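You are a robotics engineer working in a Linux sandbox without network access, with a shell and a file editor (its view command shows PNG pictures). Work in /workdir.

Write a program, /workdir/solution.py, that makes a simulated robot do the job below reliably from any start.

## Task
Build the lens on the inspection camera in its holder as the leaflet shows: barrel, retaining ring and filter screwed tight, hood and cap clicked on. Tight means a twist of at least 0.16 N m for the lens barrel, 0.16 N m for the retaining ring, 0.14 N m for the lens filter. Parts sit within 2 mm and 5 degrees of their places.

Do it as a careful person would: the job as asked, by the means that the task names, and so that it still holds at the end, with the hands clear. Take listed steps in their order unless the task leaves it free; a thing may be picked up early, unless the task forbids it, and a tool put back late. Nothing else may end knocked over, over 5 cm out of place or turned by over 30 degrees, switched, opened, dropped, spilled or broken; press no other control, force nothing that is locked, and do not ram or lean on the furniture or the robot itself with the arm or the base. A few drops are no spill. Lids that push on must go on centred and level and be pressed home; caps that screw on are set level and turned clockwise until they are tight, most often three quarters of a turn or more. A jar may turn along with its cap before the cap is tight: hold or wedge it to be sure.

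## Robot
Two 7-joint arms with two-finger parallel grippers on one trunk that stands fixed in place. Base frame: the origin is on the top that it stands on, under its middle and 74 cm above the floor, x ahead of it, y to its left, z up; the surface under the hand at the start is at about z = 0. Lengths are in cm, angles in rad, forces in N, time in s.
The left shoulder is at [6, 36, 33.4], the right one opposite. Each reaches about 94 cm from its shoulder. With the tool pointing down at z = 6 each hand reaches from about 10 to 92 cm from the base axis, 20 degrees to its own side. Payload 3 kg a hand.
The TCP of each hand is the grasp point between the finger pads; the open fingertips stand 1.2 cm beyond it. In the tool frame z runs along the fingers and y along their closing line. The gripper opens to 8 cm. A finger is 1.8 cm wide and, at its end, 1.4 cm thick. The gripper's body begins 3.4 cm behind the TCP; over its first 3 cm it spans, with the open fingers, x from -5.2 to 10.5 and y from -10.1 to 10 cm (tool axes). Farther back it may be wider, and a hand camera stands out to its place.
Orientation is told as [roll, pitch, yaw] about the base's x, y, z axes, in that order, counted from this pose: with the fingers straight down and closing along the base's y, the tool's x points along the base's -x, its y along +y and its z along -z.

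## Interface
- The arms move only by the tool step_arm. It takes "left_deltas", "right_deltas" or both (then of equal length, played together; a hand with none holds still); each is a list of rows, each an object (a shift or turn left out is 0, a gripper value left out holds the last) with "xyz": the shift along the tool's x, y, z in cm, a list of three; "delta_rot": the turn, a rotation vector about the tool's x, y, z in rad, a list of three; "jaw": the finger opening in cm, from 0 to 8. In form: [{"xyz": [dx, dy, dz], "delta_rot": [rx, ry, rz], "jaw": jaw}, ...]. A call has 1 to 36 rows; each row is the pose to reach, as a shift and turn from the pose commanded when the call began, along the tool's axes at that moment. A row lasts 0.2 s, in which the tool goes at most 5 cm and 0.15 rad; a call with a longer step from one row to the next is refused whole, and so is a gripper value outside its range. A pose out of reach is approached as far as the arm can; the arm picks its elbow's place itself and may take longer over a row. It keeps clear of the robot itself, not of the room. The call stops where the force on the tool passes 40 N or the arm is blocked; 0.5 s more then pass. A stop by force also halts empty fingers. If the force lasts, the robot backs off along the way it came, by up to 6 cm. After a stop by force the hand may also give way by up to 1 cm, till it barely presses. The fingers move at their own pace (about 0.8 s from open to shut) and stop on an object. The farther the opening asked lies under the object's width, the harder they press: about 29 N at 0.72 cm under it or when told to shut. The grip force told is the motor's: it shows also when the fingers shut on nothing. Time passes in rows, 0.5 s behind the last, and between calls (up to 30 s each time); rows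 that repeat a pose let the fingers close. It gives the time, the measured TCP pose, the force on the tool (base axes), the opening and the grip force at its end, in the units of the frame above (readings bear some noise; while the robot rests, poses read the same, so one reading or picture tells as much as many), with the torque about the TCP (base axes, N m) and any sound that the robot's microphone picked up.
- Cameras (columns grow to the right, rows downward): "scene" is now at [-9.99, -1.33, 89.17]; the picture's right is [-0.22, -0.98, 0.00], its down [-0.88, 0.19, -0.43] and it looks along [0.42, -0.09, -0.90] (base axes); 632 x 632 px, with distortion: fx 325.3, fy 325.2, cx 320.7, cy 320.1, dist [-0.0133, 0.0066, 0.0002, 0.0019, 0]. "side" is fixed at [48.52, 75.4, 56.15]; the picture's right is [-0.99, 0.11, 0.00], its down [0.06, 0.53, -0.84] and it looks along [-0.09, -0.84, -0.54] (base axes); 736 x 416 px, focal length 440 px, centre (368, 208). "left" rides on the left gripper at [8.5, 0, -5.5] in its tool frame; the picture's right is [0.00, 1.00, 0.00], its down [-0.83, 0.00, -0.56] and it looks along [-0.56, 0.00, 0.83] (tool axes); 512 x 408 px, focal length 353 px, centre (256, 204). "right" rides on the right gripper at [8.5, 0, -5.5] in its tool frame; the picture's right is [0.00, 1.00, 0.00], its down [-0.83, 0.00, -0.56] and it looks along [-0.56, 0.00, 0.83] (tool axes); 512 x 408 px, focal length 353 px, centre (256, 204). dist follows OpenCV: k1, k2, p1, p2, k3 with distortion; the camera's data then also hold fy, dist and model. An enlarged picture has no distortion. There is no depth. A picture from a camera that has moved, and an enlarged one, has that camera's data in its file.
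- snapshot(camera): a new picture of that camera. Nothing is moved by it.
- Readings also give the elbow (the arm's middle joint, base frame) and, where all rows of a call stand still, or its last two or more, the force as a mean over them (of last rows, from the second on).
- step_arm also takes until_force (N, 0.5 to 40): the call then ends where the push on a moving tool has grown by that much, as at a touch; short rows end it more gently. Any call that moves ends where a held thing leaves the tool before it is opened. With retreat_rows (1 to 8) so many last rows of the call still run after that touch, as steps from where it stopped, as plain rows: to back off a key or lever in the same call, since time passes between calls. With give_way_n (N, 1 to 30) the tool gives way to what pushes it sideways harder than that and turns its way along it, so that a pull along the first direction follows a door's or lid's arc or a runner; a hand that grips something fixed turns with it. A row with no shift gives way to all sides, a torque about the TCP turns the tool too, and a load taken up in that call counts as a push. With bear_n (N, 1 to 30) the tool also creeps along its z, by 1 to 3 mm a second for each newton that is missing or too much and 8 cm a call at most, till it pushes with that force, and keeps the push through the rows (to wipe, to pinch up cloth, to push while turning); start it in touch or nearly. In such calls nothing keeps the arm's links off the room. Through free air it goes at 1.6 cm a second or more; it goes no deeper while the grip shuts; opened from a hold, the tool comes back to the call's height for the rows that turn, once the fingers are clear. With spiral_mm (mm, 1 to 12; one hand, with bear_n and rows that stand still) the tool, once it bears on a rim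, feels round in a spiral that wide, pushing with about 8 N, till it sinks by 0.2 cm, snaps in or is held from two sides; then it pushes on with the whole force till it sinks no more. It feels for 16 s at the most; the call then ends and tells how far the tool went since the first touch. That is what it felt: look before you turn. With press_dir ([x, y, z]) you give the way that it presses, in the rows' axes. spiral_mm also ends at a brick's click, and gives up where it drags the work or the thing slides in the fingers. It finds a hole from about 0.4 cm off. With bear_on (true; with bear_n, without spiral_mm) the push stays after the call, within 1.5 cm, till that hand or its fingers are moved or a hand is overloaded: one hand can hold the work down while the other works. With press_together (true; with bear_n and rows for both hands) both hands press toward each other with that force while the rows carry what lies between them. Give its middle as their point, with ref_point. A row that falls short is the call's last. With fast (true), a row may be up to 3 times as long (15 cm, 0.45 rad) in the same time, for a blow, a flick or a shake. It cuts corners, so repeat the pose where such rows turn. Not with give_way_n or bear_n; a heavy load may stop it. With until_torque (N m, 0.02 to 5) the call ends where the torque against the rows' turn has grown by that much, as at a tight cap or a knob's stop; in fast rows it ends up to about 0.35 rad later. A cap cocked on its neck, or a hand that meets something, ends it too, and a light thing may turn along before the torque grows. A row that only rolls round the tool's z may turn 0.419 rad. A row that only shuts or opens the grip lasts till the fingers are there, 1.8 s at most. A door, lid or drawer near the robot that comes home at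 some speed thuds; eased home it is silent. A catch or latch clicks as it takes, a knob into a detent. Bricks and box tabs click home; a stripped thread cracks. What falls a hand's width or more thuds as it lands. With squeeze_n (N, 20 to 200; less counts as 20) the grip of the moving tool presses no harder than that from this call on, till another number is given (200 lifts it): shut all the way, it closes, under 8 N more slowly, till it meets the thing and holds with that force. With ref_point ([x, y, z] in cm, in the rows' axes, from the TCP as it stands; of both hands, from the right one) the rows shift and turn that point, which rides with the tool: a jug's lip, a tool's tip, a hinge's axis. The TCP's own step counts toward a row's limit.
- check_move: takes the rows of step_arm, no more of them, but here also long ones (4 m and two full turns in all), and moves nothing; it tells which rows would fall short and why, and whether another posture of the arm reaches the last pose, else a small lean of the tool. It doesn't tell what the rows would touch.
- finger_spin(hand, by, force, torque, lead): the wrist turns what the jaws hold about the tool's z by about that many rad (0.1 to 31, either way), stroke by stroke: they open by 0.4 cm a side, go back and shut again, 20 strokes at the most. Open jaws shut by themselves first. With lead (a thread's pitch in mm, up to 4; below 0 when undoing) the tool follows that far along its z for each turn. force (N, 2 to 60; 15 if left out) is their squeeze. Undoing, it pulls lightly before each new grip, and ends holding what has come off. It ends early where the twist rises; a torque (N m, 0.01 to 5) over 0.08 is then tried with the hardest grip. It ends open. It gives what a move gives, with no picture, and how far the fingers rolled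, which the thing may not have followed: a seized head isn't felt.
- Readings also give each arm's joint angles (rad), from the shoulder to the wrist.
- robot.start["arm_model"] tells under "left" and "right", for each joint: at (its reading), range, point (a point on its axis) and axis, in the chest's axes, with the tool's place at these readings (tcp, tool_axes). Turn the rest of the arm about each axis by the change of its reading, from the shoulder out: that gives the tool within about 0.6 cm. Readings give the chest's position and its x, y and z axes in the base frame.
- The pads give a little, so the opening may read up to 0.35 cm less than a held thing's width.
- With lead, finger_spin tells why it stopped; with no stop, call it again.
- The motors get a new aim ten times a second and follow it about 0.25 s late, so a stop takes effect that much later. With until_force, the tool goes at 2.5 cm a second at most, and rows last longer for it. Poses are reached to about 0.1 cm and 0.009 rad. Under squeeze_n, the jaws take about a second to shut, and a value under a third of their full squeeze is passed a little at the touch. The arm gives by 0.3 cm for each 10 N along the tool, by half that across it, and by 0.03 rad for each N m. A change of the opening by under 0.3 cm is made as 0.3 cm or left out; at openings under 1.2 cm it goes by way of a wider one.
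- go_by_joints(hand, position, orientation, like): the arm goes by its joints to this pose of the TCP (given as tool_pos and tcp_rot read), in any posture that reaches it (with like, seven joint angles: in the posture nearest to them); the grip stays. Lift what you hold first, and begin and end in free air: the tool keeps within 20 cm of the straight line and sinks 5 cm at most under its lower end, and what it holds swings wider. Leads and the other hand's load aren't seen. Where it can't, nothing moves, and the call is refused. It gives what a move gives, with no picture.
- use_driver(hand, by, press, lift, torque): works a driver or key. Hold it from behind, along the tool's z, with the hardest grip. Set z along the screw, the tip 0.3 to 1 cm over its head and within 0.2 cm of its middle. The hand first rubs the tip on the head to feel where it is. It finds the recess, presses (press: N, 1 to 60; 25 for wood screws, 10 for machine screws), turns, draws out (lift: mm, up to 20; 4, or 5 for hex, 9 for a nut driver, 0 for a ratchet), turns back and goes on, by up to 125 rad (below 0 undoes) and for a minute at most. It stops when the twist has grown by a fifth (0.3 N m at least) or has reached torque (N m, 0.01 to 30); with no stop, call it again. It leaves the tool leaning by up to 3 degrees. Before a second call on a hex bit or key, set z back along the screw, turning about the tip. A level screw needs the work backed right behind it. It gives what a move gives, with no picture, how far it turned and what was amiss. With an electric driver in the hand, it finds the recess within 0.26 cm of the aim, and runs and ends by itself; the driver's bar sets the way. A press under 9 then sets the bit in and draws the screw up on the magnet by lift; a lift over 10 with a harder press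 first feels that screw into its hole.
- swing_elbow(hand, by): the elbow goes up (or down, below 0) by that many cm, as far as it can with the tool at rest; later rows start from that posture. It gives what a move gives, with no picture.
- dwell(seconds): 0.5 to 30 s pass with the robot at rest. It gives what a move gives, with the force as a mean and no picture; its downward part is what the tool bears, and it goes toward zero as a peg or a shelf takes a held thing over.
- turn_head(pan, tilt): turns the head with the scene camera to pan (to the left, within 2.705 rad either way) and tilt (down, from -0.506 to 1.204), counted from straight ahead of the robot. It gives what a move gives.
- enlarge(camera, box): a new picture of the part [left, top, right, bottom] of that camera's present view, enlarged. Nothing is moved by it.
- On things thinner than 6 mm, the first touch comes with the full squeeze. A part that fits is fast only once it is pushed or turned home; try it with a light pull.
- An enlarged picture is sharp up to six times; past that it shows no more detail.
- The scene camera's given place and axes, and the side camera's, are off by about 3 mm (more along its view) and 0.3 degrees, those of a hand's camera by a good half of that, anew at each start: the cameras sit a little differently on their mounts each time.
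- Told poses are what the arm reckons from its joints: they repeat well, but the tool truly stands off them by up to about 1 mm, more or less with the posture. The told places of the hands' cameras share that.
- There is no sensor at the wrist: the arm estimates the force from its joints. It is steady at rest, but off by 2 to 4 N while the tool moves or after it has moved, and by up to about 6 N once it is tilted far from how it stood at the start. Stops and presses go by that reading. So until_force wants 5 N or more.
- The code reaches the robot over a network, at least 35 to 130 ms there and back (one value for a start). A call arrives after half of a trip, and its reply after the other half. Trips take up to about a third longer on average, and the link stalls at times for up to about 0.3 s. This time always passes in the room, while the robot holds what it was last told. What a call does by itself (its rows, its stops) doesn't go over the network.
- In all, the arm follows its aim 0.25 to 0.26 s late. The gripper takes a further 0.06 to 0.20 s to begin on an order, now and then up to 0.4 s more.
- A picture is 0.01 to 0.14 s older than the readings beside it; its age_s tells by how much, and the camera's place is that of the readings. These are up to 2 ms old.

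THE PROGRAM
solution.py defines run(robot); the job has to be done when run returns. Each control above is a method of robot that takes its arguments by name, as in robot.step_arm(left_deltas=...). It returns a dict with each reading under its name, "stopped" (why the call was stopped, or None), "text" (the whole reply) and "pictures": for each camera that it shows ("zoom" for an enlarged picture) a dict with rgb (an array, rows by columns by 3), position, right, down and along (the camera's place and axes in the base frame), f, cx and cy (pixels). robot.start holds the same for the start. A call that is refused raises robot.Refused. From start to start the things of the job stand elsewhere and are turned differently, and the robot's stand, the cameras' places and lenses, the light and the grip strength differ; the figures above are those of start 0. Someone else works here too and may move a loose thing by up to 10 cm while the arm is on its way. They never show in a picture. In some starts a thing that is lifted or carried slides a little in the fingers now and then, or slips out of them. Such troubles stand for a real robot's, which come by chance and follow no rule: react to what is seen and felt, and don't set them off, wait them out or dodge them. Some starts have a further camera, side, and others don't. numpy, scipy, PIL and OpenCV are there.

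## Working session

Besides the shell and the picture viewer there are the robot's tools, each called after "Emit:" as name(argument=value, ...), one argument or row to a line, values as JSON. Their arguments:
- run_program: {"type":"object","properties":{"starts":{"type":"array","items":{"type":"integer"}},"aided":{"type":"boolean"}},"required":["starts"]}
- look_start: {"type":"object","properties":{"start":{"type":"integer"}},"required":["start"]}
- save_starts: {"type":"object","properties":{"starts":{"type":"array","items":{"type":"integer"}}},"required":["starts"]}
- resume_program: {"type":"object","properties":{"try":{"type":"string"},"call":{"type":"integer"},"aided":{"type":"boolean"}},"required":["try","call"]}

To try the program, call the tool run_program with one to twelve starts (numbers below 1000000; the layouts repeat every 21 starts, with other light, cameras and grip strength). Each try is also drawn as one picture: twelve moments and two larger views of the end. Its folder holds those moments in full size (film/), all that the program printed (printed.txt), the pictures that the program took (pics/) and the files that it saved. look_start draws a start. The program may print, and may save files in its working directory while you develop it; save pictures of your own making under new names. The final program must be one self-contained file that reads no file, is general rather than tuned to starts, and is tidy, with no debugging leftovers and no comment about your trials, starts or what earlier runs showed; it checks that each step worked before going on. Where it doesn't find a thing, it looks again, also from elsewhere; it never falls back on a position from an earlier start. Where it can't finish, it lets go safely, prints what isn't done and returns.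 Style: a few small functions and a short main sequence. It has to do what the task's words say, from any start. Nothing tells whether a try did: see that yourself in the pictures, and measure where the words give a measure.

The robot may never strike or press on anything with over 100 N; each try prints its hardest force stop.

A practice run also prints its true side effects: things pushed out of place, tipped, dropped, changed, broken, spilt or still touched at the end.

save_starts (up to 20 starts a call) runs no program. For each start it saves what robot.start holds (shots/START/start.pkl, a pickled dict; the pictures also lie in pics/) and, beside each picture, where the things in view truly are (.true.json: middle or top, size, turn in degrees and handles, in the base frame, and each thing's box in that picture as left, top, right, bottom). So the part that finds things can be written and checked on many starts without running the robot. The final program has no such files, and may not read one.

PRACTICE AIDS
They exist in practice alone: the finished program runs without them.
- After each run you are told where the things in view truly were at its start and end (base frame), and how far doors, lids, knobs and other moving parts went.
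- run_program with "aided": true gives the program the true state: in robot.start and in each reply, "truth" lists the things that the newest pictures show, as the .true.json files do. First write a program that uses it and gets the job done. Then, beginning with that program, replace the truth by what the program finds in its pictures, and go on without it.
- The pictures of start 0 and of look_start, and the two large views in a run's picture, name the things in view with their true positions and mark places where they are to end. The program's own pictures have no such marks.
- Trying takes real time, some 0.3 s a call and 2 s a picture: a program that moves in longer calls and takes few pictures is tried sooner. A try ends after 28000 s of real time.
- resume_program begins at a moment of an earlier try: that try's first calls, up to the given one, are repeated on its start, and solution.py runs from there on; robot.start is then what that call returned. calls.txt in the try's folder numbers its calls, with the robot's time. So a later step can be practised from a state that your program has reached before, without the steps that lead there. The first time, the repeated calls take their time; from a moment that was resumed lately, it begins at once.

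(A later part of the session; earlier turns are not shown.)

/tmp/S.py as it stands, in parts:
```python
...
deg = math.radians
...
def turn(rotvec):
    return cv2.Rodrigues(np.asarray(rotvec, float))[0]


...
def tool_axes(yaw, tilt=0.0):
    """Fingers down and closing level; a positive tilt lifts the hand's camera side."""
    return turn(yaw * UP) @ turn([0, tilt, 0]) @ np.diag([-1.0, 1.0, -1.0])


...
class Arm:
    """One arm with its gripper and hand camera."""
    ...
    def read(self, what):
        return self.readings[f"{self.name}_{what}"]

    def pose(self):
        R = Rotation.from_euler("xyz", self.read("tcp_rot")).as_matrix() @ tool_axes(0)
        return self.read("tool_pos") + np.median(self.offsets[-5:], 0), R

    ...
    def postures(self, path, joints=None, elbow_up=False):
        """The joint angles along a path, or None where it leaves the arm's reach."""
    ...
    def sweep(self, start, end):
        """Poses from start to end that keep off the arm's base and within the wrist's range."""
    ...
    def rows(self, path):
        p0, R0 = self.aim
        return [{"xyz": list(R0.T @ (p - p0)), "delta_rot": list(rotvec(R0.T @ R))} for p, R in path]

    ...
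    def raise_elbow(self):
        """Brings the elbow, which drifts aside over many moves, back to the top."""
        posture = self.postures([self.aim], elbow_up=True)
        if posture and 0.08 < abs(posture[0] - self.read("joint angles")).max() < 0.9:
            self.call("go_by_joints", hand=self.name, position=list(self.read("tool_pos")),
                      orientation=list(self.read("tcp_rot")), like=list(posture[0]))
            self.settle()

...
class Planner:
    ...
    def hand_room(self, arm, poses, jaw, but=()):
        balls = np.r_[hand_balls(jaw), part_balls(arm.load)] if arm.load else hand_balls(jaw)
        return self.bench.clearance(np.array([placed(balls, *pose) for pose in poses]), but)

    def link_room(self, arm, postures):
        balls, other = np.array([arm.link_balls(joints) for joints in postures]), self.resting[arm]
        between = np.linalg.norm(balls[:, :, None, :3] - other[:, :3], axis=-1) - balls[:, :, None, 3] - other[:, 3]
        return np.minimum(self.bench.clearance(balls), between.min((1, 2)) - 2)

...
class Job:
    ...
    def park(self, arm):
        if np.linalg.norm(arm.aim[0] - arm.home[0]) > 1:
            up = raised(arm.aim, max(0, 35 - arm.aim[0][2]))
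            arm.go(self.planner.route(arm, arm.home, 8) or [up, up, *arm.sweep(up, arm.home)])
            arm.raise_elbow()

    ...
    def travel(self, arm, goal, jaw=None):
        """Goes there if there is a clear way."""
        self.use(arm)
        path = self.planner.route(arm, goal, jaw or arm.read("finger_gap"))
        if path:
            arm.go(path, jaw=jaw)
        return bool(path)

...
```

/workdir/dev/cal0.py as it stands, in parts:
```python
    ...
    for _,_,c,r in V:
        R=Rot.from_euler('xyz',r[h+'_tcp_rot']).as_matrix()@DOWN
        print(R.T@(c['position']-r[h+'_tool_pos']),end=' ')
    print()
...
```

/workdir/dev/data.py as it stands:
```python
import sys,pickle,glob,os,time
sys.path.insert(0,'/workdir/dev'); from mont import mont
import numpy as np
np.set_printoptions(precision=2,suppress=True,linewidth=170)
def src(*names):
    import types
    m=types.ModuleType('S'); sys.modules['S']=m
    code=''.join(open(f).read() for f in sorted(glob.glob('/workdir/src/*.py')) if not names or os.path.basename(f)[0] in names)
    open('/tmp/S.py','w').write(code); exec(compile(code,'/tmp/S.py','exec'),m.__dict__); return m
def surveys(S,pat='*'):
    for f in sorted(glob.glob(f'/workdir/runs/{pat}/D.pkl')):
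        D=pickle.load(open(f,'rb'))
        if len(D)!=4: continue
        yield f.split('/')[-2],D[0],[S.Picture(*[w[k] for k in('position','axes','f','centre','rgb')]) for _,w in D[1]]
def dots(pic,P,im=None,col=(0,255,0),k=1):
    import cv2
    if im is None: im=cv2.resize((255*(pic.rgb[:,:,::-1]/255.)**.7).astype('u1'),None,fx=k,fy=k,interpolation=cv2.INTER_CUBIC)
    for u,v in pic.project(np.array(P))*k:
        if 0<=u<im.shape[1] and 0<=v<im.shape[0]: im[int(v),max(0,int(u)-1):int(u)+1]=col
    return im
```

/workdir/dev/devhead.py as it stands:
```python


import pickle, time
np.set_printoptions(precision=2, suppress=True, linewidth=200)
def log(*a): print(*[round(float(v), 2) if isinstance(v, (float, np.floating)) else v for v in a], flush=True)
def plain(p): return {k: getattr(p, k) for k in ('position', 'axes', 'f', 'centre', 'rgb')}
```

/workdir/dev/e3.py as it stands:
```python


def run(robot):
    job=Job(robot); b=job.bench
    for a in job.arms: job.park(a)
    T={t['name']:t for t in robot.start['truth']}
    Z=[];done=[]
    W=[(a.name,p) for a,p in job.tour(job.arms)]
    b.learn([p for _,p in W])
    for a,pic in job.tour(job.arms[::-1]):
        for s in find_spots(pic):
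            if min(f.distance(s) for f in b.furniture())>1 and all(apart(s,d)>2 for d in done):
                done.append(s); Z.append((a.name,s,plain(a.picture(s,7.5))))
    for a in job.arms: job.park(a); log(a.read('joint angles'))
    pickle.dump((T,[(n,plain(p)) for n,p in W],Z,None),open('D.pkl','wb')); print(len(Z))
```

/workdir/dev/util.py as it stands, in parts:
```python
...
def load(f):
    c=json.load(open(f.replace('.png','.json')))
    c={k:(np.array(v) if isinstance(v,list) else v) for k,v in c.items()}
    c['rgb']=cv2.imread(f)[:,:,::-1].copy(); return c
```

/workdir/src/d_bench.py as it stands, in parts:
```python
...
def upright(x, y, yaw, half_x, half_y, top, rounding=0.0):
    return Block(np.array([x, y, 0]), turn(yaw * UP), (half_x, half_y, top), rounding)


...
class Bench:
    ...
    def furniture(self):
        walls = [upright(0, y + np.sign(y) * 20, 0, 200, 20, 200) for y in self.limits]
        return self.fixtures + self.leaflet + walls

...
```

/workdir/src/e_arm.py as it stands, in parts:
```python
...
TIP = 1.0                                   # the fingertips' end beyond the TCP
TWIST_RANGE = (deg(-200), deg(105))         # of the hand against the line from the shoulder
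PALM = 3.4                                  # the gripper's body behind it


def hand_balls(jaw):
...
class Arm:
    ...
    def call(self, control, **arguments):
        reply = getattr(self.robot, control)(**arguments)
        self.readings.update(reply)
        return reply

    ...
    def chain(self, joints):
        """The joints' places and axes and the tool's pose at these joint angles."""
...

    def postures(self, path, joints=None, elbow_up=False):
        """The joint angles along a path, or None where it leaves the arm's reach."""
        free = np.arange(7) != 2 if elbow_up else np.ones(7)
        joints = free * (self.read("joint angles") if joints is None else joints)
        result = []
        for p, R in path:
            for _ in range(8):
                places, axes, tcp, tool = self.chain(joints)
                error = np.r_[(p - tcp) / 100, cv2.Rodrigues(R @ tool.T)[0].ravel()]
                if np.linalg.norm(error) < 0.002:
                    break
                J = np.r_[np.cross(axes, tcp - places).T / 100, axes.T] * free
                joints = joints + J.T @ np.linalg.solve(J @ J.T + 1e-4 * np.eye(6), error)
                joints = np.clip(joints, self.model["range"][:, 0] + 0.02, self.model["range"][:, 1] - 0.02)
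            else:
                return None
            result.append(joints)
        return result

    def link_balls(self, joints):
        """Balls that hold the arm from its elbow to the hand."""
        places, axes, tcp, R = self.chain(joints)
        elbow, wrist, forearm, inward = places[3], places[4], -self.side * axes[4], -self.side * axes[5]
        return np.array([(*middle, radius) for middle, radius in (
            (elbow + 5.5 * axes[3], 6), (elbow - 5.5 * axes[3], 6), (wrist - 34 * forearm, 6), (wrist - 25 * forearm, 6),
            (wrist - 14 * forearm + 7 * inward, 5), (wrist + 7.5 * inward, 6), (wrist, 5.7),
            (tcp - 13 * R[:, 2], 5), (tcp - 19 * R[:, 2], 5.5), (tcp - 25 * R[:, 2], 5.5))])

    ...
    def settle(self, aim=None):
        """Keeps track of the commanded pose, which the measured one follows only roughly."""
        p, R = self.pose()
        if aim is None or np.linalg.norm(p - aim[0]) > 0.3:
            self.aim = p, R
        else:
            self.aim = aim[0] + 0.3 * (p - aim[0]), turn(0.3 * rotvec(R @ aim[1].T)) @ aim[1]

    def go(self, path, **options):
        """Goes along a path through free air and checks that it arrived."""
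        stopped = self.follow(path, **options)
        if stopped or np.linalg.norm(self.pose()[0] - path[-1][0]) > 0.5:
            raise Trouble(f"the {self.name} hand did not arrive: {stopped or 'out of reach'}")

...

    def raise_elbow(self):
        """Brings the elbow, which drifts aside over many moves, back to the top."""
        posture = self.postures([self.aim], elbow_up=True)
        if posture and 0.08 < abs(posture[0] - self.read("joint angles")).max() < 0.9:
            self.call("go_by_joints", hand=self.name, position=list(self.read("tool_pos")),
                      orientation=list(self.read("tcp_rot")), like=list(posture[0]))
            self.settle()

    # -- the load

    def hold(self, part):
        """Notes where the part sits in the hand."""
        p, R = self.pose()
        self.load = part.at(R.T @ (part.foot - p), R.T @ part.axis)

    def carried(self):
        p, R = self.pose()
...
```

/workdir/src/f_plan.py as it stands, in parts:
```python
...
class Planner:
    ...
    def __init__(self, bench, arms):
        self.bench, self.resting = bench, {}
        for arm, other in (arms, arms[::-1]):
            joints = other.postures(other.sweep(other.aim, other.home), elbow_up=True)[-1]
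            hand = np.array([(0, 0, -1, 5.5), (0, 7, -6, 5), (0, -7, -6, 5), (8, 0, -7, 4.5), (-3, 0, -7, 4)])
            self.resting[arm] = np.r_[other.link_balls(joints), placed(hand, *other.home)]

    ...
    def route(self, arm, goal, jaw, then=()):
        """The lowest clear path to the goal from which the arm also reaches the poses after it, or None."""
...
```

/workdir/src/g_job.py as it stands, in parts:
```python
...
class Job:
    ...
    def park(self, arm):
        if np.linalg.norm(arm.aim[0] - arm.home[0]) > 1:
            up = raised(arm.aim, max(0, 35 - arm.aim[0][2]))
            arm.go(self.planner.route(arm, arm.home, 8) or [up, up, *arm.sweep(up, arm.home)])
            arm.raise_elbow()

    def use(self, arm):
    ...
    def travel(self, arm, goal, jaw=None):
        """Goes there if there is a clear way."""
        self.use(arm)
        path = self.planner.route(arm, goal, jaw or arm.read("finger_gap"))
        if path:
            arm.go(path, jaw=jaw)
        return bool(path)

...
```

Emit:
run_program(
  starts=[2,5,13,0,8,1],
  aided=true,
)

```text
start 2: the program ran to its end; ended at 98 s after 106 calls; force stops 0; side effects: none; picture: runs/012_start2/film.png
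truly, at the start (base frame, cm): rear lens cell middle [35.4, 19.1, 1.5], turned -40.0 degrees; short spacer middle [18.0, 32.8, 0.6], turned -119.0 degrees; second lens cell middle [31.0, 44.4, 1.6], turned 101.0 degrees; aperture stop middle [36.3, 32.6, 1.5], turned -73.0 degrees; third lens cell middle [29.5, 51.7, 0.7], turned 115.0 degrees; long spacer middle [50.6, 35.7, 0.9], turned 91.0 degrees; front lens cell middle [30.0, 31.6, 1.6], turned 31.0 degrees; iris ring middle [14.1, -20.8, 0.7], turned -175.0 degrees; scale ring middle [36.0, -29.9, 1.4], turned 139.0 degrees; focus ring middle [30.1, -3.6, 2.6], turned -143.0 degrees; lens barrel middle [40.6, -7.0, 3.0], turned 73.0 degrees; retaining ring middle [27.2, -12.0, 1.8], turned 178.0 degrees; lens filter middle [19.9, 6.5, 0.7], turned -123.0 degrees; lens hood middle [26.6, -31.3, 2.1], turned -84.0 degrees; dust cap middle [40.9, 8.4, 0.7], turned 107.0 degrees; leaflet middle [58.3, 1.1, 13.3], turned -96.0 degrees
truly, at the end (base frame, cm): rear lens cell middle [35.4, 19.1, 1.5], turned -40.0 degrees; short spacer middle [18.0, 32.8, 0.6], turned -119.0 degrees; second lens cell middle [31.0, 44.4, 1.6], turned 101.0 degrees; aperture stop middle [36.3, 32.6, 1.5], turned -73.0 degrees; third lens cell middle [29.5, 51.7, 0.7], turned 115.0 degrees; long spacer middle [50.6, 35.7, 0.9], turned 91.0 degrees; front lens cell middle [30.0, 31.6, 1.6], turned 31.0 degrees; iris ring middle [14.1, -20.8, 0.7], turned -175.0 degrees; scale ring middle [36.0, -29.9, 1.4], turned 139.0 degrees; focus ring middle [30.1, -3.6, 2.6], turned -143.0 degrees; lens barrel middle [40.6, -7.0, 3.0], turned 73.0 degrees; retaining ring middle [27.2, -12.0, 1.8], turned 178.0 degrees; lens filter middle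 [19.9, 6.5, 0.7], turned -123.0 degrees; lens hood middle [26.6, -31.3, 2.1], turned -84.0 degrees; dust cap middle [40.9, 8.4, 0.7], turned 107.0 degrees; kit tray middle [32.0, 31.2, 0.9], turned -90.0 degrees
no way to viewpoint left 29 34 0 42
no way to viewpoint left 29 34 0 20
no way to viewpoint left 27 34 0 0
no way to viewpoint left 33 24 80 0
no way to viewpoint left 27 11 0 0
no way to viewpoint left 29 34 0 42
no way to viewpoint left 29 34 0 20
no way to viewpoint left 27 34 0 0
no way to viewpoint left 33 24 80 0
[0.082, -0.384, -0.01, 2.37, -0.003, 1.154, 0.005]
[0.082, -0.38, -0.01, 2.372, -0.002, 1.15, 0.007]
25

start 5: the program ran to its end; ended at 55 s after 56 calls; force stops 0; side effects: none; picture: runs/012_start5/film.png
truly, at the start (base frame, cm): rear lens cell middle [30.3, 27.6, 1.5], turned 150.0 degrees; short spacer middle [47.7, 39.4, 0.6], turned -151.0 degrees; second lens cell middle [36.2, 54.5, 0.8], turned 100.0 degrees; aperture stop middle [38.2, 4.6, 0.7], turned 177.0 degrees; third lens cell middle [21.1, 26.0, 1.5], turned -73.0 degrees; long spacer middle [22.7, 44.7, 1.7], turned 66.0 degrees; front lens cell middle [40.1, 25.1, 0.8], turned -158.0 degrees; iris ring middle [31.8, -20.8, 1.5], turned -64.0 degrees; scale ring middle [14.0, -11.8, 0.6], turned 174.0 degrees; focus ring middle [31.7, -8.0, 2.6], turned 93.0 degrees; lens barrel middle [35.3, -39.6, 2.2], turned -13.0 degrees; retaining ring middle [11.1, 12.7, 1.0], turned 115.0 degrees; lens filter middle [22.7, -4.6, 1.5], turned 31.0 degrees; lens hood middle [44.9, -24.3, 1.3], turned 94.0 degrees; dust cap middle [10.5, 21.3, 0.7], turned -79.0 degrees; leaflet middle [54.6, 8.0, 13.3], turned -92.0 degrees
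truly, at the end (base frame, cm): rear lens cell middle [30.3, 27.6, 1.5], turned 150.0 degrees; short spacer middle [47.7, 39.4, 0.6], turned -151.0 degrees; second lens cell middle [36.2, 54.5, 0.8], turned 100.0 degrees; aperture stop middle [38.2, 4.6, 0.7], turned 177.0 degrees; third lens cell middle [21.1, 26.0, 1.5], turned -73.0 degrees; long spacer middle [22.7, 44.7, 1.7], turned 66.0 degrees; front lens cell middle [40.1, 25.1, 0.8], turned -158.0 degrees; iris ring middle [31.8, -20.8, 1.5], turned -64.0 degrees; scale ring middle [14.0, -11.8, 0.6], turned 174.0 degrees; focus ring middle [31.7, -8.0, 2.6], turned 93.0 degrees; lens barrel middle [35.3, -39.6, 2.2], turned -13.0 degrees; retaining ring middle [11.1, 12.7, 1.0], turned 115.0 degrees; lens filter middle [22.7, -4.6, 1.5], turned 31.0 degrees; lens hood middle [44.9, -24.3, 1.3], turned 94.0 degrees; dust cap middle [10.5, 21.3, 0.7], turned -79.0 degrees; leaflet middle [54.6, 8.0, 13.3], turned -92.0 degrees
no way to viewpoint left 29 34 0 42
no way to viewpoint left 29 34 0 20
no way to viewpoint left 27 34 0 0
no way to viewpoint left 33 24 80 0
no way to viewpoint right 29 34 0 42
no way to viewpoint right 29 34 0 20
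no way to viewpoint right 27 34 0 0
no way to viewpoint right 33 24 80 0
no way to viewpoint right 27 11 0 0
no way to viewpoint right 29 11 0 20
no way to viewpoint right 29 34 0 42
no way to viewpoint right 29 34 0 20
no way to viewpoint right 27 34 0 0
no way to viewpoint right 33 24 80 0
no way to viewpoint left 27 11 0 0
no way to viewpoint left 29 11 0 20
no way to viewpoint left 29 34 0 42
no way to viewpoint left 29 34 0 20
no way to viewpoint left 27 34 0 0
no way to viewpoint left 33 24 80 0
[0.065, -0.38, 0.003, 2.37, -0.002, 1.155, 0.0]
[0.07, -0.384, -0.002, 2.374, 0.0, 1.15, 0.002]
15

start 13: the program ran to its end; ended at 141 s after 150 calls; force stops 0; side effects: none; picture: runs/012_start13/film.png
truly, at the start (base frame, cm): rear lens cell middle [24.4, 42.0, 1.5], turned 5.0 degrees; short spacer middle [42.9, 10.7, 0.6], turned -128.0 degrees; second lens cell middle [33.3, 54.3, 0.8], turned 40.0 degrees; aperture stop middle [24.5, 33.3, 1.5], turned 106.0 degrees; third lens cell middle [22.1, 11.0, 0.7], turned 13.0 degrees; long spacer middle [32.4, 41.5, 1.7], turned 28.0 degrees; front lens cell middle [44.3, 23.0, 0.8], turned 147.0 degrees; iris ring middle [17.1, -4.4, 0.7], turned 130.0 degrees; scale ring middle [54.3, -18.4, 0.6], turned -155.0 degrees; focus ring middle [16.5, 3.9, 1.8], turned -168.0 degrees; lens barrel middle [30.1, -22.2, 3.0], turned 84.0 degrees; retaining ring middle [24.5, -41.3, 1.0], turned 119.0 degrees; lens filter middle [8.4, -15.2, 0.7], turned 23.0 degrees; lens hood middle [38.1, -9.2, 2.1], turned -57.0 degrees; dust cap middle [26.6, 20.1, 1.5], turned -135.0 degrees; leaflet middle [60.4, 14.3, 13.3], turned -91.0 degrees
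truly, at the end (base frame, cm): rear lens cell middle [24.4, 42.0, 1.5], turned 5.0 degrees; short spacer middle [42.9, 10.7, 0.6], turned -128.0 degrees; second lens cell middle [33.3, 54.3, 0.8], turned 40.0 degrees; aperture stop middle [24.5, 33.3, 1.5], turned 106.0 degrees; third lens cell middle [22.1, 11.0, 0.7], turned 13.0 degrees; long spacer middle [32.4, 41.5, 1.7], turned 28.0 degrees; front lens cell middle [44.3, 23.0, 0.8], turned 147.0 degrees; iris ring middle [17.1, -4.4, 0.7], turned 130.0 degrees; scale ring middle [54.3, -18.4, 0.6], turned -155.0 degrees; focus ring middle [16.5, 3.9, 1.8], turned -168.0 degrees; lens barrel middle [30.1, -22.2, 3.0], turned 84.0 degrees; retaining ring middle [24.5, -41.3, 1.0], turned 119.0 degrees; lens filter middle [8.4, -15.2, 0.7], turned 23.0 degrees; lens hood middle [38.1, -9.2, 2.1], turned -57.0 degrees; dust cap middle [26.6, 20.1, 1.5], turned -135.0 degrees; leaflet middle [60.4, 14.3, 13.3], turned -91.0 degrees
[0.08, -0.38, -0.01, 2.37, -0.009, 1.15, 0.002]
[0.075, -0.38, -0.005, 2.374, -0.002, 1.152, 0.002]
37

start 0: the program ran to its end; ended at 105 s after 108 calls; force stops 0; side effects: none; picture: runs/012_start0/film.png
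truly, at the start (base frame, cm): rear lens cell middle [48.9, 31.8, 0.7], turned 146.0 degrees; short spacer middle [45.3, -12.6, 0.6], turned -172.0 degrees; second lens cell middle [9.9, -10.2, 0.8], turned -55.0 degrees; aperture stop middle [38.8, -8.2, 0.7], turned -129.0 degrees; third lens cell middle [19.1, -12.1, 0.7], turned -47.0 degrees; long spacer middle [13.6, 6.1, 0.9], turned 151.0 degrees; front lens cell middle [28.0, 22.9, 1.6], turned 147.0 degrees; iris ring middle [18.1, -42.0, 0.7], turned -3.0 degrees; scale ring middle [25.5, -50.3, 1.4], turned -52.0 degrees; focus ring middle [39.0, -23.7, 2.6], turned 153.0 degrees; lens barrel middle [36.6, -46.7, 3.0], turned -155.0 degrees; retaining ring middle [17.7, -22.2, 1.0], turned -25.0 degrees; lens filter middle [29.7, -58.9, 0.7], turned -177.0 degrees; lens hood middle [48.9, -39.8, 1.3], turned 0.0 degrees; dust cap middle [32.4, 4.8, 1.5], turned 18.0 degrees; kit tray middle [32.0, -37.3, 0.9], turned -90.0 degrees
truly, at the end (base frame, cm): rear lens cell middle [48.9, 31.8, 0.7], turned 146.0 degrees; short spacer middle [45.3, -12.6, 0.6], turned -172.0 degrees; second lens cell middle [9.9, -10.2, 0.8], turned -55.0 degrees; aperture stop middle [38.8, -8.2, 0.7], turned -129.0 degrees; third lens cell middle [19.1, -12.1, 0.7], turned -47.0 degrees; long spacer middle [13.6, 6.1, 0.9], turned 151.0 degrees; front lens cell middle [28.0, 22.9, 1.6], turned 147.0 degrees; iris ring middle [18.1, -42.0, 0.7], turned -3.0 degrees; scale ring middle [25.5, -50.3, 1.4], turned -52.0 degrees; focus ring middle [39.0, -23.7, 2.6], turned 153.0 degrees; lens barrel middle [36.6, -46.7, 3.0], turned -155.0 degrees; retaining ring middle [17.7, -22.2, 1.0], turned -25.0 degrees; lens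 filter middle [29.7, -58.9, 0.7], turned -177.0 degrees; lens hood middle [48.9, -39.8, 1.3], turned 0.0 degrees; dust cap middle [32.4, 4.8, 1.5], turned 18.0 degrees; leaflet middle [60.5, -11.2, 13.3], turned -92.0 degrees
no way to viewpoint left 29 34 0 42
no way to viewpoint left 29 34 0 20
no way to viewpoint left 27 34 0 0
no way to viewpoint left 33 24 80 0
no way to viewpoint left 27 11 0 0
no way to viewpoint left 29 34 0 42
no way to viewpoint left 29 34 0 20
no way to viewpoint left 27 34 0 0
no way to viewpoint left 33 24 80 0
[0.075, -0.384, -0.007, 2.372, -0.002, 1.154, -0.002]
[0.073, -0.386, -0.003, 2.377, -0.003, 1.147, 0.0]
29

start 8: the program ran to its end; ended at 55 s after 57 calls; force stops 0; side effects: none; picture: runs/012_start8/film.png
truly, at the start (base frame, cm): rear lens cell middle [48.5, 10.7, 0.7], turned 26.0 degrees; short spacer middle [9.6, 2.1, 0.6], turned 16.0 degrees; second lens cell middle [28.9, 4.3, 1.6], turned 25.0 degrees; aperture stop middle [34.7, 34.6, 0.7], turned 60.0 degrees; third lens cell middle [9.4, 14.1, 0.7], turned 44.0 degrees; long spacer middle [36.3, 16.3, 1.7], turned -67.0 degrees; front lens cell middle [24.5, 13.1, 1.6], turned 75.0 degrees; iris ring middle [31.3, -34.7, 1.5], turned 35.0 degrees; scale ring middle [31.3, -52.7, 1.4], turned -87.0 degrees; focus ring middle [40.5, -46.7, 2.6], turned -42.0 degrees; lens barrel middle [14.7, -47.5, 2.2], turned 90.0 degrees; retaining ring middle [20.2, -10.0, 1.0], turned 85.0 degrees; lens filter middle [33.2, -43.6, 1.5], turned -87.0 degrees; lens hood middle [40.9, -31.7, 2.1], turned -136.0 degrees; dust cap middle [36.2, 0.4, 1.5], turned -90.0 degrees; kit tray middle [34.8, -40.7, 0.9], turned -87.0 degrees
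truly, at the end (base frame, cm): rear lens cell middle [48.5, 10.7, 0.7], turned 26.0 degrees; short spacer middle [9.6, 2.1, 0.6], turned 16.0 degrees; second lens cell middle [28.9, 4.3, 1.6], turned 25.0 degrees; aperture stop middle [34.7, 34.6, 0.7], turned 60.0 degrees; third lens cell middle [9.4, 14.1, 0.7], turned 44.0 degrees; long spacer middle [36.3, 16.3, 1.7], turned -67.0 degrees; front lens cell middle [24.5, 13.1, 1.6], turned 75.0 degrees; iris ring middle [31.3, -34.7, 1.5], turned 35.0 degrees; scale ring middle [31.3, -52.7, 1.4], turned -87.0 degrees; focus ring middle [40.5, -46.7, 2.6], turned -42.0 degrees; lens barrel middle [14.7, -47.5, 2.2], turned 90.0 degrees; retaining ring middle [20.2, -10.0, 1.0], turned 85.0 degrees; lens filter middle [33.2, -43.6, 1.5], turned -87.0 degrees; lens hood middle [40.9, -31.7, 2.1], turned -136.0 degrees; dust cap middle [36.2, 0.4, 1.5], turned -90.0 degrees; leaflet middle [60.1, -16.5, 13.3], turned -91.0 degrees
no way to viewpoint left 29 34 0 42
no way to viewpoint left 29 34 0 20
no way to viewpoint left 27 34 0 0
no way to viewpoint left 33 24 80 0
no way to viewpoint right 29 34 0 42
no way to viewpoint right 29 34 0 20
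no way to viewpoint right 27 34 0 0
no way to viewpoint right 33 24 80 0
no way to viewpoint right 27 11 0 0
no way to viewpoint right 29 11 0 20
no way to viewpoint right 29 11 0 42
no way to viewpoint right 29 34 0 42
no way to viewpoint right 29 34 0 20
no way to viewpoint right 27 34 0 0
no way to viewpoint right 33 24 80 0
no way to viewpoint left 29 11 0 20
no way to viewpoint left 29 34 0 42
no way to viewpoint left 29 34 0 20
no way to viewpoint left 27 34 0 0
no way to viewpoint left 33 24 80 0
[0.072, -0.38, 0.002, 2.374, -0.002, 1.15, 0.007]
[0.073, -0.375, -0.003, 2.367, -0.005, 1.157, 0.0]
15

start 1: the program ran to its end; ended at 89 s after 90 calls; force stops 0; side effects: none; picture: runs/012_start1/film.png
truly, at the start (base frame, cm): rear lens cell middle [47.2, 43.5, 0.7], turned -98.0 degrees; short spacer middle [34.3, 26.7, 1.4], turned -107.0 degrees; second lens cell middle [44.4, 10.9, 0.8], turned 51.0 degrees; aperture stop middle [18.5, 10.9, 0.7], turned 115.0 degrees; third lens cell middle [45.1, 24.8, 0.7], turned 1.0 degrees; long spacer middle [38.7, 41.2, 1.7], turned -7.0 degrees; front lens cell middle [12.2, 15.7, 0.8], turned -103.0 degrees; iris ring middle [29.0, -16.6, 1.5], turned -77.0 degrees; scale ring middle [26.0, -40.4, 0.6], turned -179.0 degrees; focus ring middle [43.0, 2.7, 1.8], turned -24.0 degrees; lens barrel middle [8.2, -22.1, 2.2], turned 33.0 degrees; retaining ring middle [29.1, -27.0, 1.8], turned 75.0 degrees; lens filter middle [16.5, -24.0, 0.7], turned -8.0 degrees; lens hood middle [37.7, -10.4, 2.1], turned -30.0 degrees; dust cap middle [27.3, 38.9, 1.5], turned 163.0 degrees; kit tray middle [32.0, 31.2, 0.9], turned -90.0 degrees
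truly, at the end (base frame, cm): rear lens cell middle [47.2, 43.5, 0.7], turned -98.0 degrees; short spacer middle [34.3, 26.7, 1.4], turned -107.0 degrees; second lens cell middle [44.4, 10.9, 0.8], turned 51.0 degrees; aperture stop middle [18.5, 10.9, 0.7], turned 115.0 degrees; third lens cell middle [45.1, 24.8, 0.7], turned 1.0 degrees; long spacer middle [38.7, 41.2, 1.7], turned -7.0 degrees; front lens cell middle [12.2, 15.7, 0.8], turned -103.0 degrees; iris ring middle [29.0, -16.6, 1.5], turned -77.0 degrees; scale ring middle [26.0, -40.4, 0.6], turned -179.0 degrees; focus ring middle [43.0, 2.7, 1.8], turned -24.0 degrees; lens barrel middle [8.2, -22.1, 2.2], turned 33.0 degrees; retaining ring middle [29.1, -27.0, 1.8], turned 75.0 degrees; lens filter middle [16.5, -24.0, 0.7], turned -8.0 degrees; lens hood middle [37.7, -10.4, 2.1], turned -30.0 degrees; dust cap middle [27.3, 38.9, 1.5], turned 163.0 degrees; kit tray middle [32.0, 31.2, 0.9], turned -90.0 degrees
no way to viewpoint right 29 34 0 42
no way to viewpoint right 29 34 0 20
no way to viewpoint right 27 34 0 0
no way to viewpoint right 33 24 80 0
no way to viewpoint right 27 11 0 0
no way to viewpoint right 29 11 0 20
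no way to viewpoint right 29 11 0 42
no way to viewpoint right 29 34 0 42
no way to viewpoint right 29 34 0 20
no way to viewpoint right 27 34 0 0
no way to viewpoint right 33 24 80 0
[0.07, -0.382, -0.002, 2.374, 0.0, 1.148, 0.0]
[0.07, -0.384, 0.0, 2.374, -0.002, 1.152, 0.003]
17
```

```bash
cd /workdir && head -c 5000 runs/012_start8/calls.txt; ls runs/012_start8
```

```text
1 0.1 s check_move
2 3.4 s step_arm
3 4.4 s go_by_joints
4 4.5 s check_move
5 7.1 s step_arm
6 7.1 s check_move
7 10.5 s step_arm
8 11.9 s go_by_joints
9 12.0 s snapshot
10 12.1 s check_move
11 14.4 s step_arm
12 15.4 s go_by_joints
13 15.4 s snapshot
14 15.5 s check_move
15 17.9 s step_arm
16 17.9 s snapshot
17 18.1 s check_move
18 21.6 s step_arm
19 22.9 s go_by_joints
20 22.9 s check_move
21 26.3 s step_arm
22 27.8 s go_by_joints
23 27.8 s snapshot
24 27.9 s check_move
25 30.3 s step_arm
26 31.2 s go_by_joints
27 31.3 s snapshot
28 31.3 s check_move
29 33.7 s step_arm
30 33.8 s snapshot
31 38.8 s step_arm
32 40.0 s go_by_joints
33 40.1 s check_move
34 43.6 s step_arm
35 45.0 s go_by_joints
36 45.1 s snapshot
37 45.3 s enlarge
38 45.3 s enlarge
39 45.4 s enlarge
40 45.5 s enlarge
41 45.5 s enlarge
42 45.6 s enlarge
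43 45.7 s enlarge
44 45.8 s check_move
45 48.8 s step_arm
46 49.8 s go_by_joints
47 49.9 s snapshot
48 50.0 s enlarge
49 50.1 s enlarge
50 50.2 s enlarge
51 50.2 s enlarge
52 50.3 s enlarge
53 50.4 s enlarge
54 50.4 s enlarge
55 50.5 s enlarge
56 53.9 s step_arm
57 55.1 s go_by_joints
D.pkl
calls.txt
film
film.png
pics
printed.txt
solution.py
```

View /workdir/runs/012_start8/film.png

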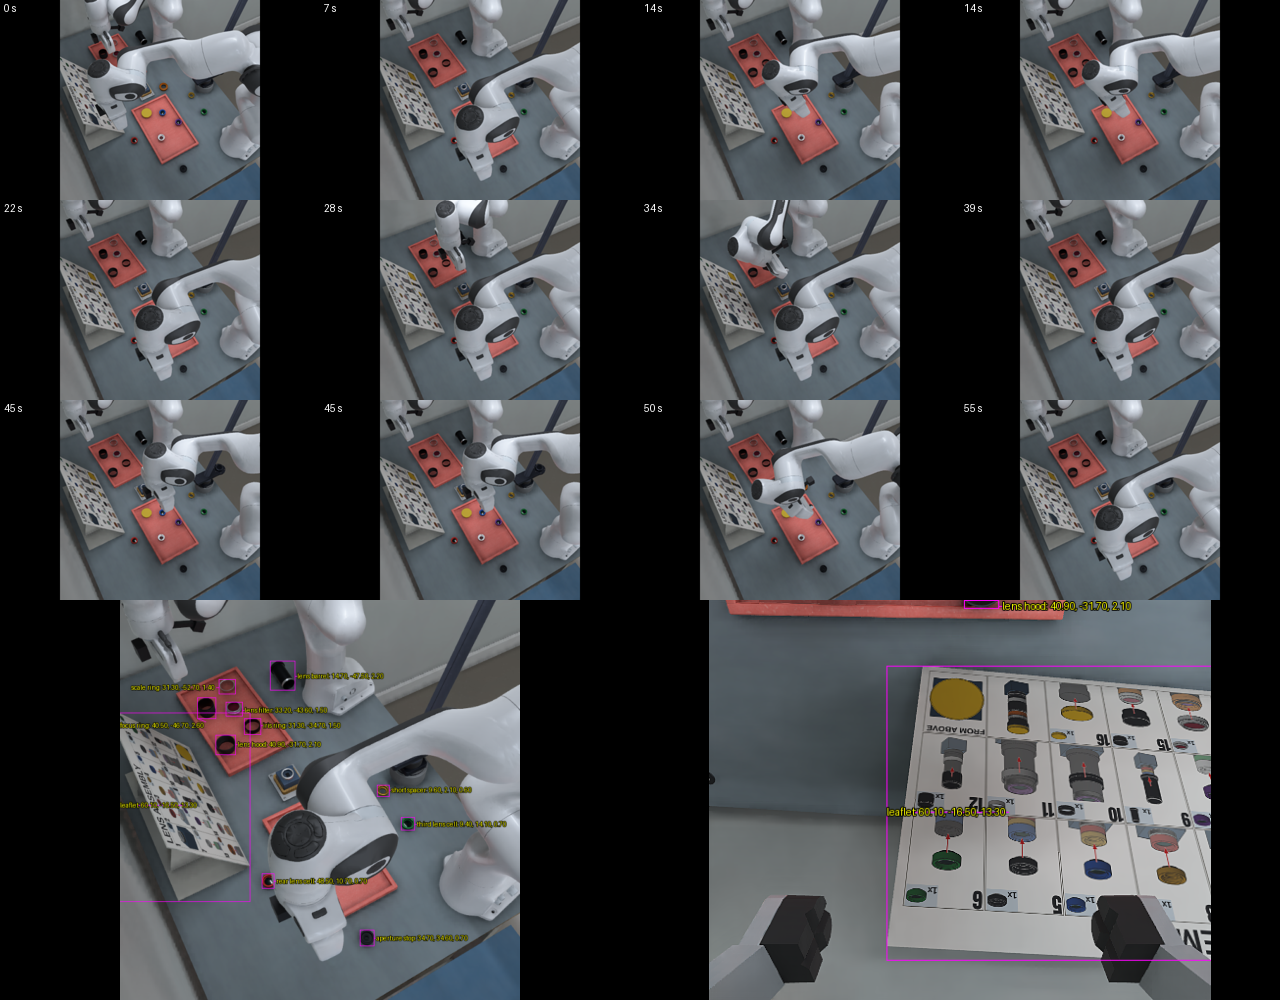

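```bash
cd /workdir && cat > dev/fake.py <<'EOF'
from data import *
from scipy.spatial.transform import Rotation
class Fake:
    """kinematic stand-in"""
    def __init__(s,n,S=None):
        s.start=pickle.load(open(f'/workdir/shots/{n}/start.pkl','rb')); s.S=S; s.R=dict(s.start); s.t=0
        if S: s.arms={k:S.Arm(s,k,s.R) for k in('left','right')}
    def set(s,name,p,R,j):
        s.R[name+'_tool_pos']=np.array(p); s.R[name+'_tcp_rot']=Rotation.from_matrix(R@s.S.tool_axes(0).T).as_euler('xyz'); s.R[name+'_joint angles']=np.array(j)
    def reply(s): return {**{k:v for k,v in s.R.items() if k.startswith(('left_','right_'))},'stopped':None,'text':''}
    def step_arm(s,**k):
        for name in('left','right'):
            if name+'_deltas' in k:
                a=s.arms[name]; p,R=a.pose()
                path=[(p+R@r['xyz'],R@s.S.turn(r['delta_rot'])) for r in k[name+'_deltas']]
                for r in k[name+'_deltas']:
                    if 'jaw' in r: s.R[name+'_finger_gap']=r['jaw']
                J=a.postures(path); s.t+=0.2*len(path)+.5
                if J is not None: s.set(name,*path[-1],J[-1])
        return s.reply()
    def check_move(s,**k): return {'text':''}
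    def go_by_joints(s,hand,position,orientation,like): s.R[hand+'_joint angles']=np.array(like); return s.reply()
EOF
cat > dev/t6.py <<'EOF'
from fake import *
S=src(); S.log=print
for n in (8,):
    r=Fake(n,S); job=S.Job(r); P=job.planner
    for a in job.arms: job.park(a)
    for a in job.arms:
        for x,y,yaw,tilt in S.VIEWPOINTS:
            R=S.tool_axes(a.side*S.deg(yaw),S.deg(tilt)); goal=([x,a.side*y,38]-R@S.CAMERA_PLACE,R)
            path=[a.aim,*a.sweep(a.aim,goal)]
            J=a.postures(path)
            print(a.name,x,y,yaw,tilt,goal[0],'hand',P.hand_room(a,path,8)[[0,-1]],P.hand_room(a,path,8).min(),'link',None if J is None else P.link_room(a,J))
            print('   ',job.travel(a,goal,8), a.read('joint angles')); a.raise_elbow()
EOF
python3 dev/t6.py
```

```text
left 27 11 0 0 [35.5 11.  32.5] hand [8.02 7.18] 6.068532323702231 link [4.22 4.36 4.49 4.6  4.7  4.81 4.95 5.14 5.41 5.77]
    True [ 0.3  -0.53  0.38  2.58  0.21  1.07  0.53]
left 29 11 0 20 [35.11 11.   29.92] hand [7.18 5.03] 5.028896197014754 link [0.98 1.58 2.3  3.13 4.06]
    True [ 0.73 -0.29 -0.11  2.44  0.18  1.28  0.55]
left 29 11 0 42 [31.64 11.   28.23] hand [5.03 2.85] 2.748157402348708 link [4.89 5.46 6.07 6.72 6.08]
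    True [ 0.62 -0.13 -0.06  2.35  0.36  1.57  0.44]
left 29 34 0 42 [31.64 34.   28.23] hand [2.85 2.85] 1.3624609071038272 link [6.08 6.01 5.33 4.34 3.91 3.41 2.56 1.7  0.92]
    False [ 0.62 -0.13 -0.06  2.35  0.36  1.57  0.44]
left 29 34 0 20 [35.11 34.   29.92] hand [2.85 5.03] 2.6938250992053554 link [ 6.08  5.98  4.53  3.17  1.94  0.98  0.31 -0.26 -1.  ]
    False [ 0.62 -0.13 -0.06  2.35  0.36  1.57  0.44]
left 27 34 0 0 [35.5 34.  32.5] hand [2.85 7.18] 2.8460602507125397 link [ 6.08  5.49  3.55  1.73  0.15 -1.13 -1.9  -2.43 -2.76]
    False [ 0.62 -0.13 -0.06  2.35  0.36  1.57  0.44]
left 33 24 80 0 [34.48 32.37 32.5 ] hand [2.85 4.94] 2.8460602507125397 link [ 6.08  5.89  4.43  3.11  1.96  1.02  0.31 -0.15 -0.34 -0.25  0.18  0.77  1.52  2.36  3.31  4.38]
    False [ 0.62 -0.13 -0.06  2.35  0.36  1.57  0.44]
right 27 11 0 0 [ 35.5 -11.   32.5] hand [8.02 7.18] 6.068532323702231 link [4.55 4.72 4.86 4.99 5.1  5.22 5.35 5.54 5.79 6.13]
    True [ 0.28 -0.53  0.4   2.58  0.23  1.07  0.51]
right 29 11 0 20 [ 35.11 -11.    29.92] hand [7.18 5.03] 5.028896197014754 link [1.   1.59 2.3  3.13 4.07]
    True [ 0.73 -0.29 -0.11  2.44  0.18  1.28  0.55]
right 29 11 0 42 [ 31.64 -11.    28.23] hand [5.03 2.85] 2.748157402348708 link [4.9  5.46 6.08 6.73 6.08]
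    True [ 0.62 -0.13 -0.06  2.35  0.36  1.57  0.44]
right 29 34 0 42 [ 31.64 -34.    28.23] hand [2.85 2.85] 1.3624609071038272 link [6.08 6.01 5.34 4.35 3.92 3.42 2.56 1.71 0.92]
    False [ 0.62 -0.13 -0.06  2.35  0.36  1.57  0.44]
right 29 34 0 20 [ 35.11 -34.    29.92] hand [2.85 5.03] 2.6938250992053554 link [ 6.08  5.98  4.54  3.18  1.95  0.99  0.32 -0.25 -0.99]
    False [ 0.62 -0.13 -0.06  2.35  0.36  1.57  0.44]
right 27 34 0 0 [ 35.5 -34.   32.5] hand [2.85 7.18] 2.8460602507125397 link [ 6.08  5.49  3.56  1.74  0.16 -1.12 -1.89 -2.42 -2.75]
    False [ 0.62 -0.13 -0.06  2.35  0.36  1.57  0.44]
right 33 24 80 0 [ 34.48 -32.37  32.5 ] hand [2.85 4.94] 2.8460602507125397 link [ 6.08  5.9   4.44  3.12  1.97  1.03  0.32 -0.13 -0.32 -0.23  0.19  0.78  1.53  2.37  3.32  4.39]
    False [ 0.62 -0.13 -0.06  2.35  0.36  1.57  0.44]
```

```bash
cd /workdir && python3 - <<'EOF'
import re
s=open('src/e_arm.py').read()
old=s[s.index('    def postures(self, path, joints=None, elbow_up=False):'):s.index('    def link_balls')]
new='''    def posture(self, pose, joints, elbow_up):
        """The joint angles near these that reach the pose, or None."""
        free = np.arange(7) != 2 if elbow_up else np.ones(7)
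        joints, (p, R) = free * joints, pose
        for _ in range(10):
            places, axes, tcp, tool = self.chain(joints)
            error = np.r_[(p - tcp) / 100, cv2.Rodrigues(R @ tool.T)[0].ravel()]
            if np.linalg.norm(error) < 0.002:
                return joints
            J = np.r_[np.cross(axes, tcp - places).T / 100, axes.T] * free
            joints = joints + J.T @ np.linalg.solve(J @ J.T + 1e-4 * np.eye(6), error)
            joints = np.clip(joints, self.model["range"][:, 0] + 0.02, self.model["range"][:, 1] - 0.02)
        return None

    def postures(self, path):
        """The joint angles along a path on which the elbow is raised whenever it has drifted aside, or None."""
        result = [np.array(self.read("joint angles"))]
        for pose in path:
            result.append(self.posture(pose, result[-1], abs(result[-1][2]) > DRIFT))
            if result[-1] is None:
                return None
        return result[1:]

'''
s=s.replace(old,new)
old=s[s.index('    def raise_elbow'):s.index('    # -- the load')]
new='''    def raise_elbow(self):
        joints = self.posture(self.aim, self.read("joint angles"), True)
        if joints is not None and abs(self.read("joint angles")[2]) > DRIFT / 2:
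            self.call("go_by_joints", hand=self.name, position=list(self.read("tool_pos")),
                      orientation=list(self.read("tcp_rot")), like=list(joints))
            self.settle()

    def cruise(self, path, jaw=None):
        """Goes along a long path in legs, so that the elbow stays up."""
        cuts = [k + 1 for k, joints in enumerate(self.postures(path[:-1]) or []) if abs(joints[2]) > DRIFT]
        for first, last in zip([0, *cuts], [*cuts, None]):
            if first:
                self.raise_elbow()
            self.go(path[first:last], jaw=jaw)

'''
s=s.replace(old,new)
s=s.replace('PALM = 3.4                                  # the gripper\'s body behind it\n','')
s=s.replace('TWIST_RANGE =','PALM = 3.4                                  # the gripper\'s body behind it\nDRIFT = 0.15                                # of the third joint, which swings the elbow aside\nTWIST_RANGE =')
open('src/e_arm.py','w').write(s)
s=open('src/f_plan.py').read()
s=s.replace("joints = other.postures(other.sweep(other.aim, other.home), elbow_up=True)[-1]","joints = other.posture(other.home, other.postures(other.sweep(other.aim, other.home))[-1], True)")
open('src/f_plan.py','w').write(s)
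s=open('src/d_bench.py').read()
s=s.replace("""        walls = [upright(0, y + np.sign(y) * 20, 0, 200, 20, 200) for y in self.limits]
        return self.fixtures + self.leaflet + walls""","""        wall, next_bench = upright(0, self.limits[0] - 20, 0, 200, 20, 200), upright(0, self.limits[1] + 22, 0, 200, 20, 12)
        return [*self.fixtures, *self.leaflet, wall, next_bench]""")
open('src/d_bench.py','w').write(s)
s=open('src/g_job.py').read()
s=s.replace("arm.go(self.planner.route(arm, arm.home, 8) or","arm.cruise(self.planner.route(arm, arm.home, 8) or").replace("arm.go(path, jaw=jaw)","arm.cruise(path, jaw)").replace("                    arm.raise_elbow()\n                    yield","                    yield")
open('src/g_job.py','w').write(s)
EOF
cat > dev/t6.py <<'EOF'
from fake import *
S=src(); S.log=print
for n in range(21):
    r=Fake(n,S); job=S.Job(r); P=job.planner; t=time.time()
    for a in job.arms: job.park(a)
    out=[]
    for a in job.arms*2:
        for x,y,yaw,tilt in S.VIEWPOINTS:
            R=S.tool_axes(a.side*S.deg(yaw),S.deg(tilt)); goal=([x,a.side*y,38]-R@S.CAMERA_PLACE,R)
            out.append(int(job.travel(a,goal,8)))
    print(n,out,job.arms[1].shoulder,round(r.t),round(time.time()-t,1))
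EOF
python3 dev/t6.py
```

```text
0 [1, 1, 1, 1, 1, 1, 1, 1, 1, 1, 1, 1, 1, 1, 1, 1, 1, 1, 1, 1, 1, 1, 1, 1, 1, 1, 1, 1] [  5.99 -35.98  33.4 ] 110 0.5
1 [1, 1, 1, 1, 1, 1, 1, 1, 1, 1, 1, 1, 1, 1, 1, 1, 1, 1, 1, 1, 1, 1, 1, 1, 1, 1, 1, 1] [  6.01 -36.    33.39] 110 0.5
2 [1, 1, 1, 1, 1, 1, 1, 1, 1, 1, 1, 1, 1, 1, 1, 1, 1, 1, 1, 1, 1, 1, 1, 1, 1, 1, 1, 1] [  6.   -35.99  33.4 ] 112 0.5
3 [1, 1, 1, 1, 1, 1, 1, 1, 1, 1, 1, 1, 1, 1, 1, 1, 1, 1, 1, 1, 1, 1, 1, 1, 1, 1, 1, 1] [  5.99 -36.02  33.4 ] 109 0.6
4 [1, 1, 1, 1, 1, 1, 1, 1, 1, 1, 1, 1, 1, 1, 1, 1, 1, 1, 1, 1, 1, 1, 1, 1, 1, 1, 1, 1] [  6.   -36.01  33.4 ] 109 0.5
5 [1, 1, 1, 1, 1, 1, 1, 1, 1, 1, 1, 1, 1, 1, 1, 1, 1, 1, 1, 1, 1, 1, 1, 1, 1, 1, 1, 1] [  6.   -35.99  33.4 ] 110 0.5
6 [1, 1, 1, 1, 1, 1, 1, 1, 1, 1, 1, 1, 1, 1, 1, 1, 1, 1, 1, 1, 1, 1, 1, 1, 1, 1, 1, 1] [  6.   -36.    33.39] 111 0.5
7 [1, 1, 1, 1, 1, 1, 1, 1, 1, 1, 1, 1, 1, 1, 1, 1, 1, 1, 1, 1, 1, 1, 1, 1, 1, 1, 1, 1] [  5.99 -36.02  33.41] 109 0.5
8 [1, 1, 1, 1, 1, 1, 1, 1, 1, 1, 1, 1, 1, 1, 1, 1, 1, 1, 1, 1, 1, 1, 1, 1, 1, 1, 1, 1] [  5.98 -36.    33.4 ] 110 0.5
9 [1, 1, 1, 1, 1, 1, 1, 1, 1, 1, 1, 1, 1, 1, 1, 1, 1, 1, 1, 1, 1, 1, 1, 1, 1, 1, 1, 1] [  6.   -35.98  33.4 ] 109 0.5
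10 [1, 1, 1, 1, 1, 1, 1, 1, 1, 1, 1, 1, 1, 1, 1, 1, 1, 1, 1, 1, 1, 1, 1, 1, 1, 1, 1, 1] [  6.02 -36.01  33.41] 109 0.5
11 [1, 1, 1, 1, 1, 1, 1, 1, 1, 1, 1, 1, 1, 1, 1, 1, 1, 1, 1, 1, 1, 1, 1, 1, 1, 1, 1, 1] [  5.99 -36.01  33.41] 111 0.5
12 [1, 1, 1, 1, 1, 1, 1, 1, 1, 1, 1, 1, 1, 1, 1, 1, 1, 1, 1, 1, 1, 1, 1, 1, 1, 1, 1, 1] [  6.02 -35.99  33.38] 112 0.5
13 [1, 1, 1, 1, 1, 1, 1, 1, 1, 1, 1, 1, 1, 1, 1, 1, 1, 1, 1, 1, 1, 1, 1, 1, 1, 1, 1, 1] [  6.03 -35.99  33.41] 112 0.5
14 [1, 1, 1, 1, 1, 1, 1, 1, 1, 1, 1, 1, 1, 1, 1, 1, 1, 1, 1, 1, 1, 1, 1, 1, 1, 1, 1, 1] [  6.   -36.02  33.41] 109 0.5
15 [1, 1, 1, 1, 1, 1, 1, 1, 1, 1, 1, 1, 1, 1, 1, 1, 1, 1, 1, 1, 1, 1, 1, 1, 1, 1, 1, 1] [  6.01 -36.    33.38] 109 0.5
16 [1, 1, 1, 1, 1, 1, 1, 1, 1, 1, 1, 1, 1, 1, 1, 1, 1, 1, 1, 1, 1, 1, 1, 1, 1, 1, 1, 1] [  6.  -36.   33.4] 108 0.5
17 [1, 1, 1, 1, 1, 1, 1, 1, 1, 1, 1, 1, 1, 1, 1, 1, 1, 1, 1, 1, 1, 1, 1, 1, 1, 1, 1, 1] [  6.01 -36.    33.42] 109 0.5
18 [1, 1, 1, 1, 1, 1, 1, 1, 1, 1, 1, 1, 1, 1, 1, 1, 1, 1, 1, 1, 1, 1, 1, 1, 1, 1, 1, 1] [  6.01 -36.01  33.4 ] 109 0.5
19 [1, 1, 1, 1, 1, 1, 1, 1, 1, 1, 1, 1, 1, 1, 1, 1, 1, 1, 1, 1, 1, 1, 1, 1, 1, 1, 1, 1] [  6.01 -35.98  33.39] 109 0.5
20 [1, 1, 1, 1, 1, 1, 1, 1, 1, 1, 1, 1, 1, 1, 1, 1, 1, 1, 1, 1, 1, 1, 1, 1, 1, 1, 1, 1] [  5.99 -36.02  33.39] 110 0.5
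```

```bash
cd /workdir && cat src/*.py dev/devhead.py dev/e3.py > solution.py
```

```text
(no output)
```

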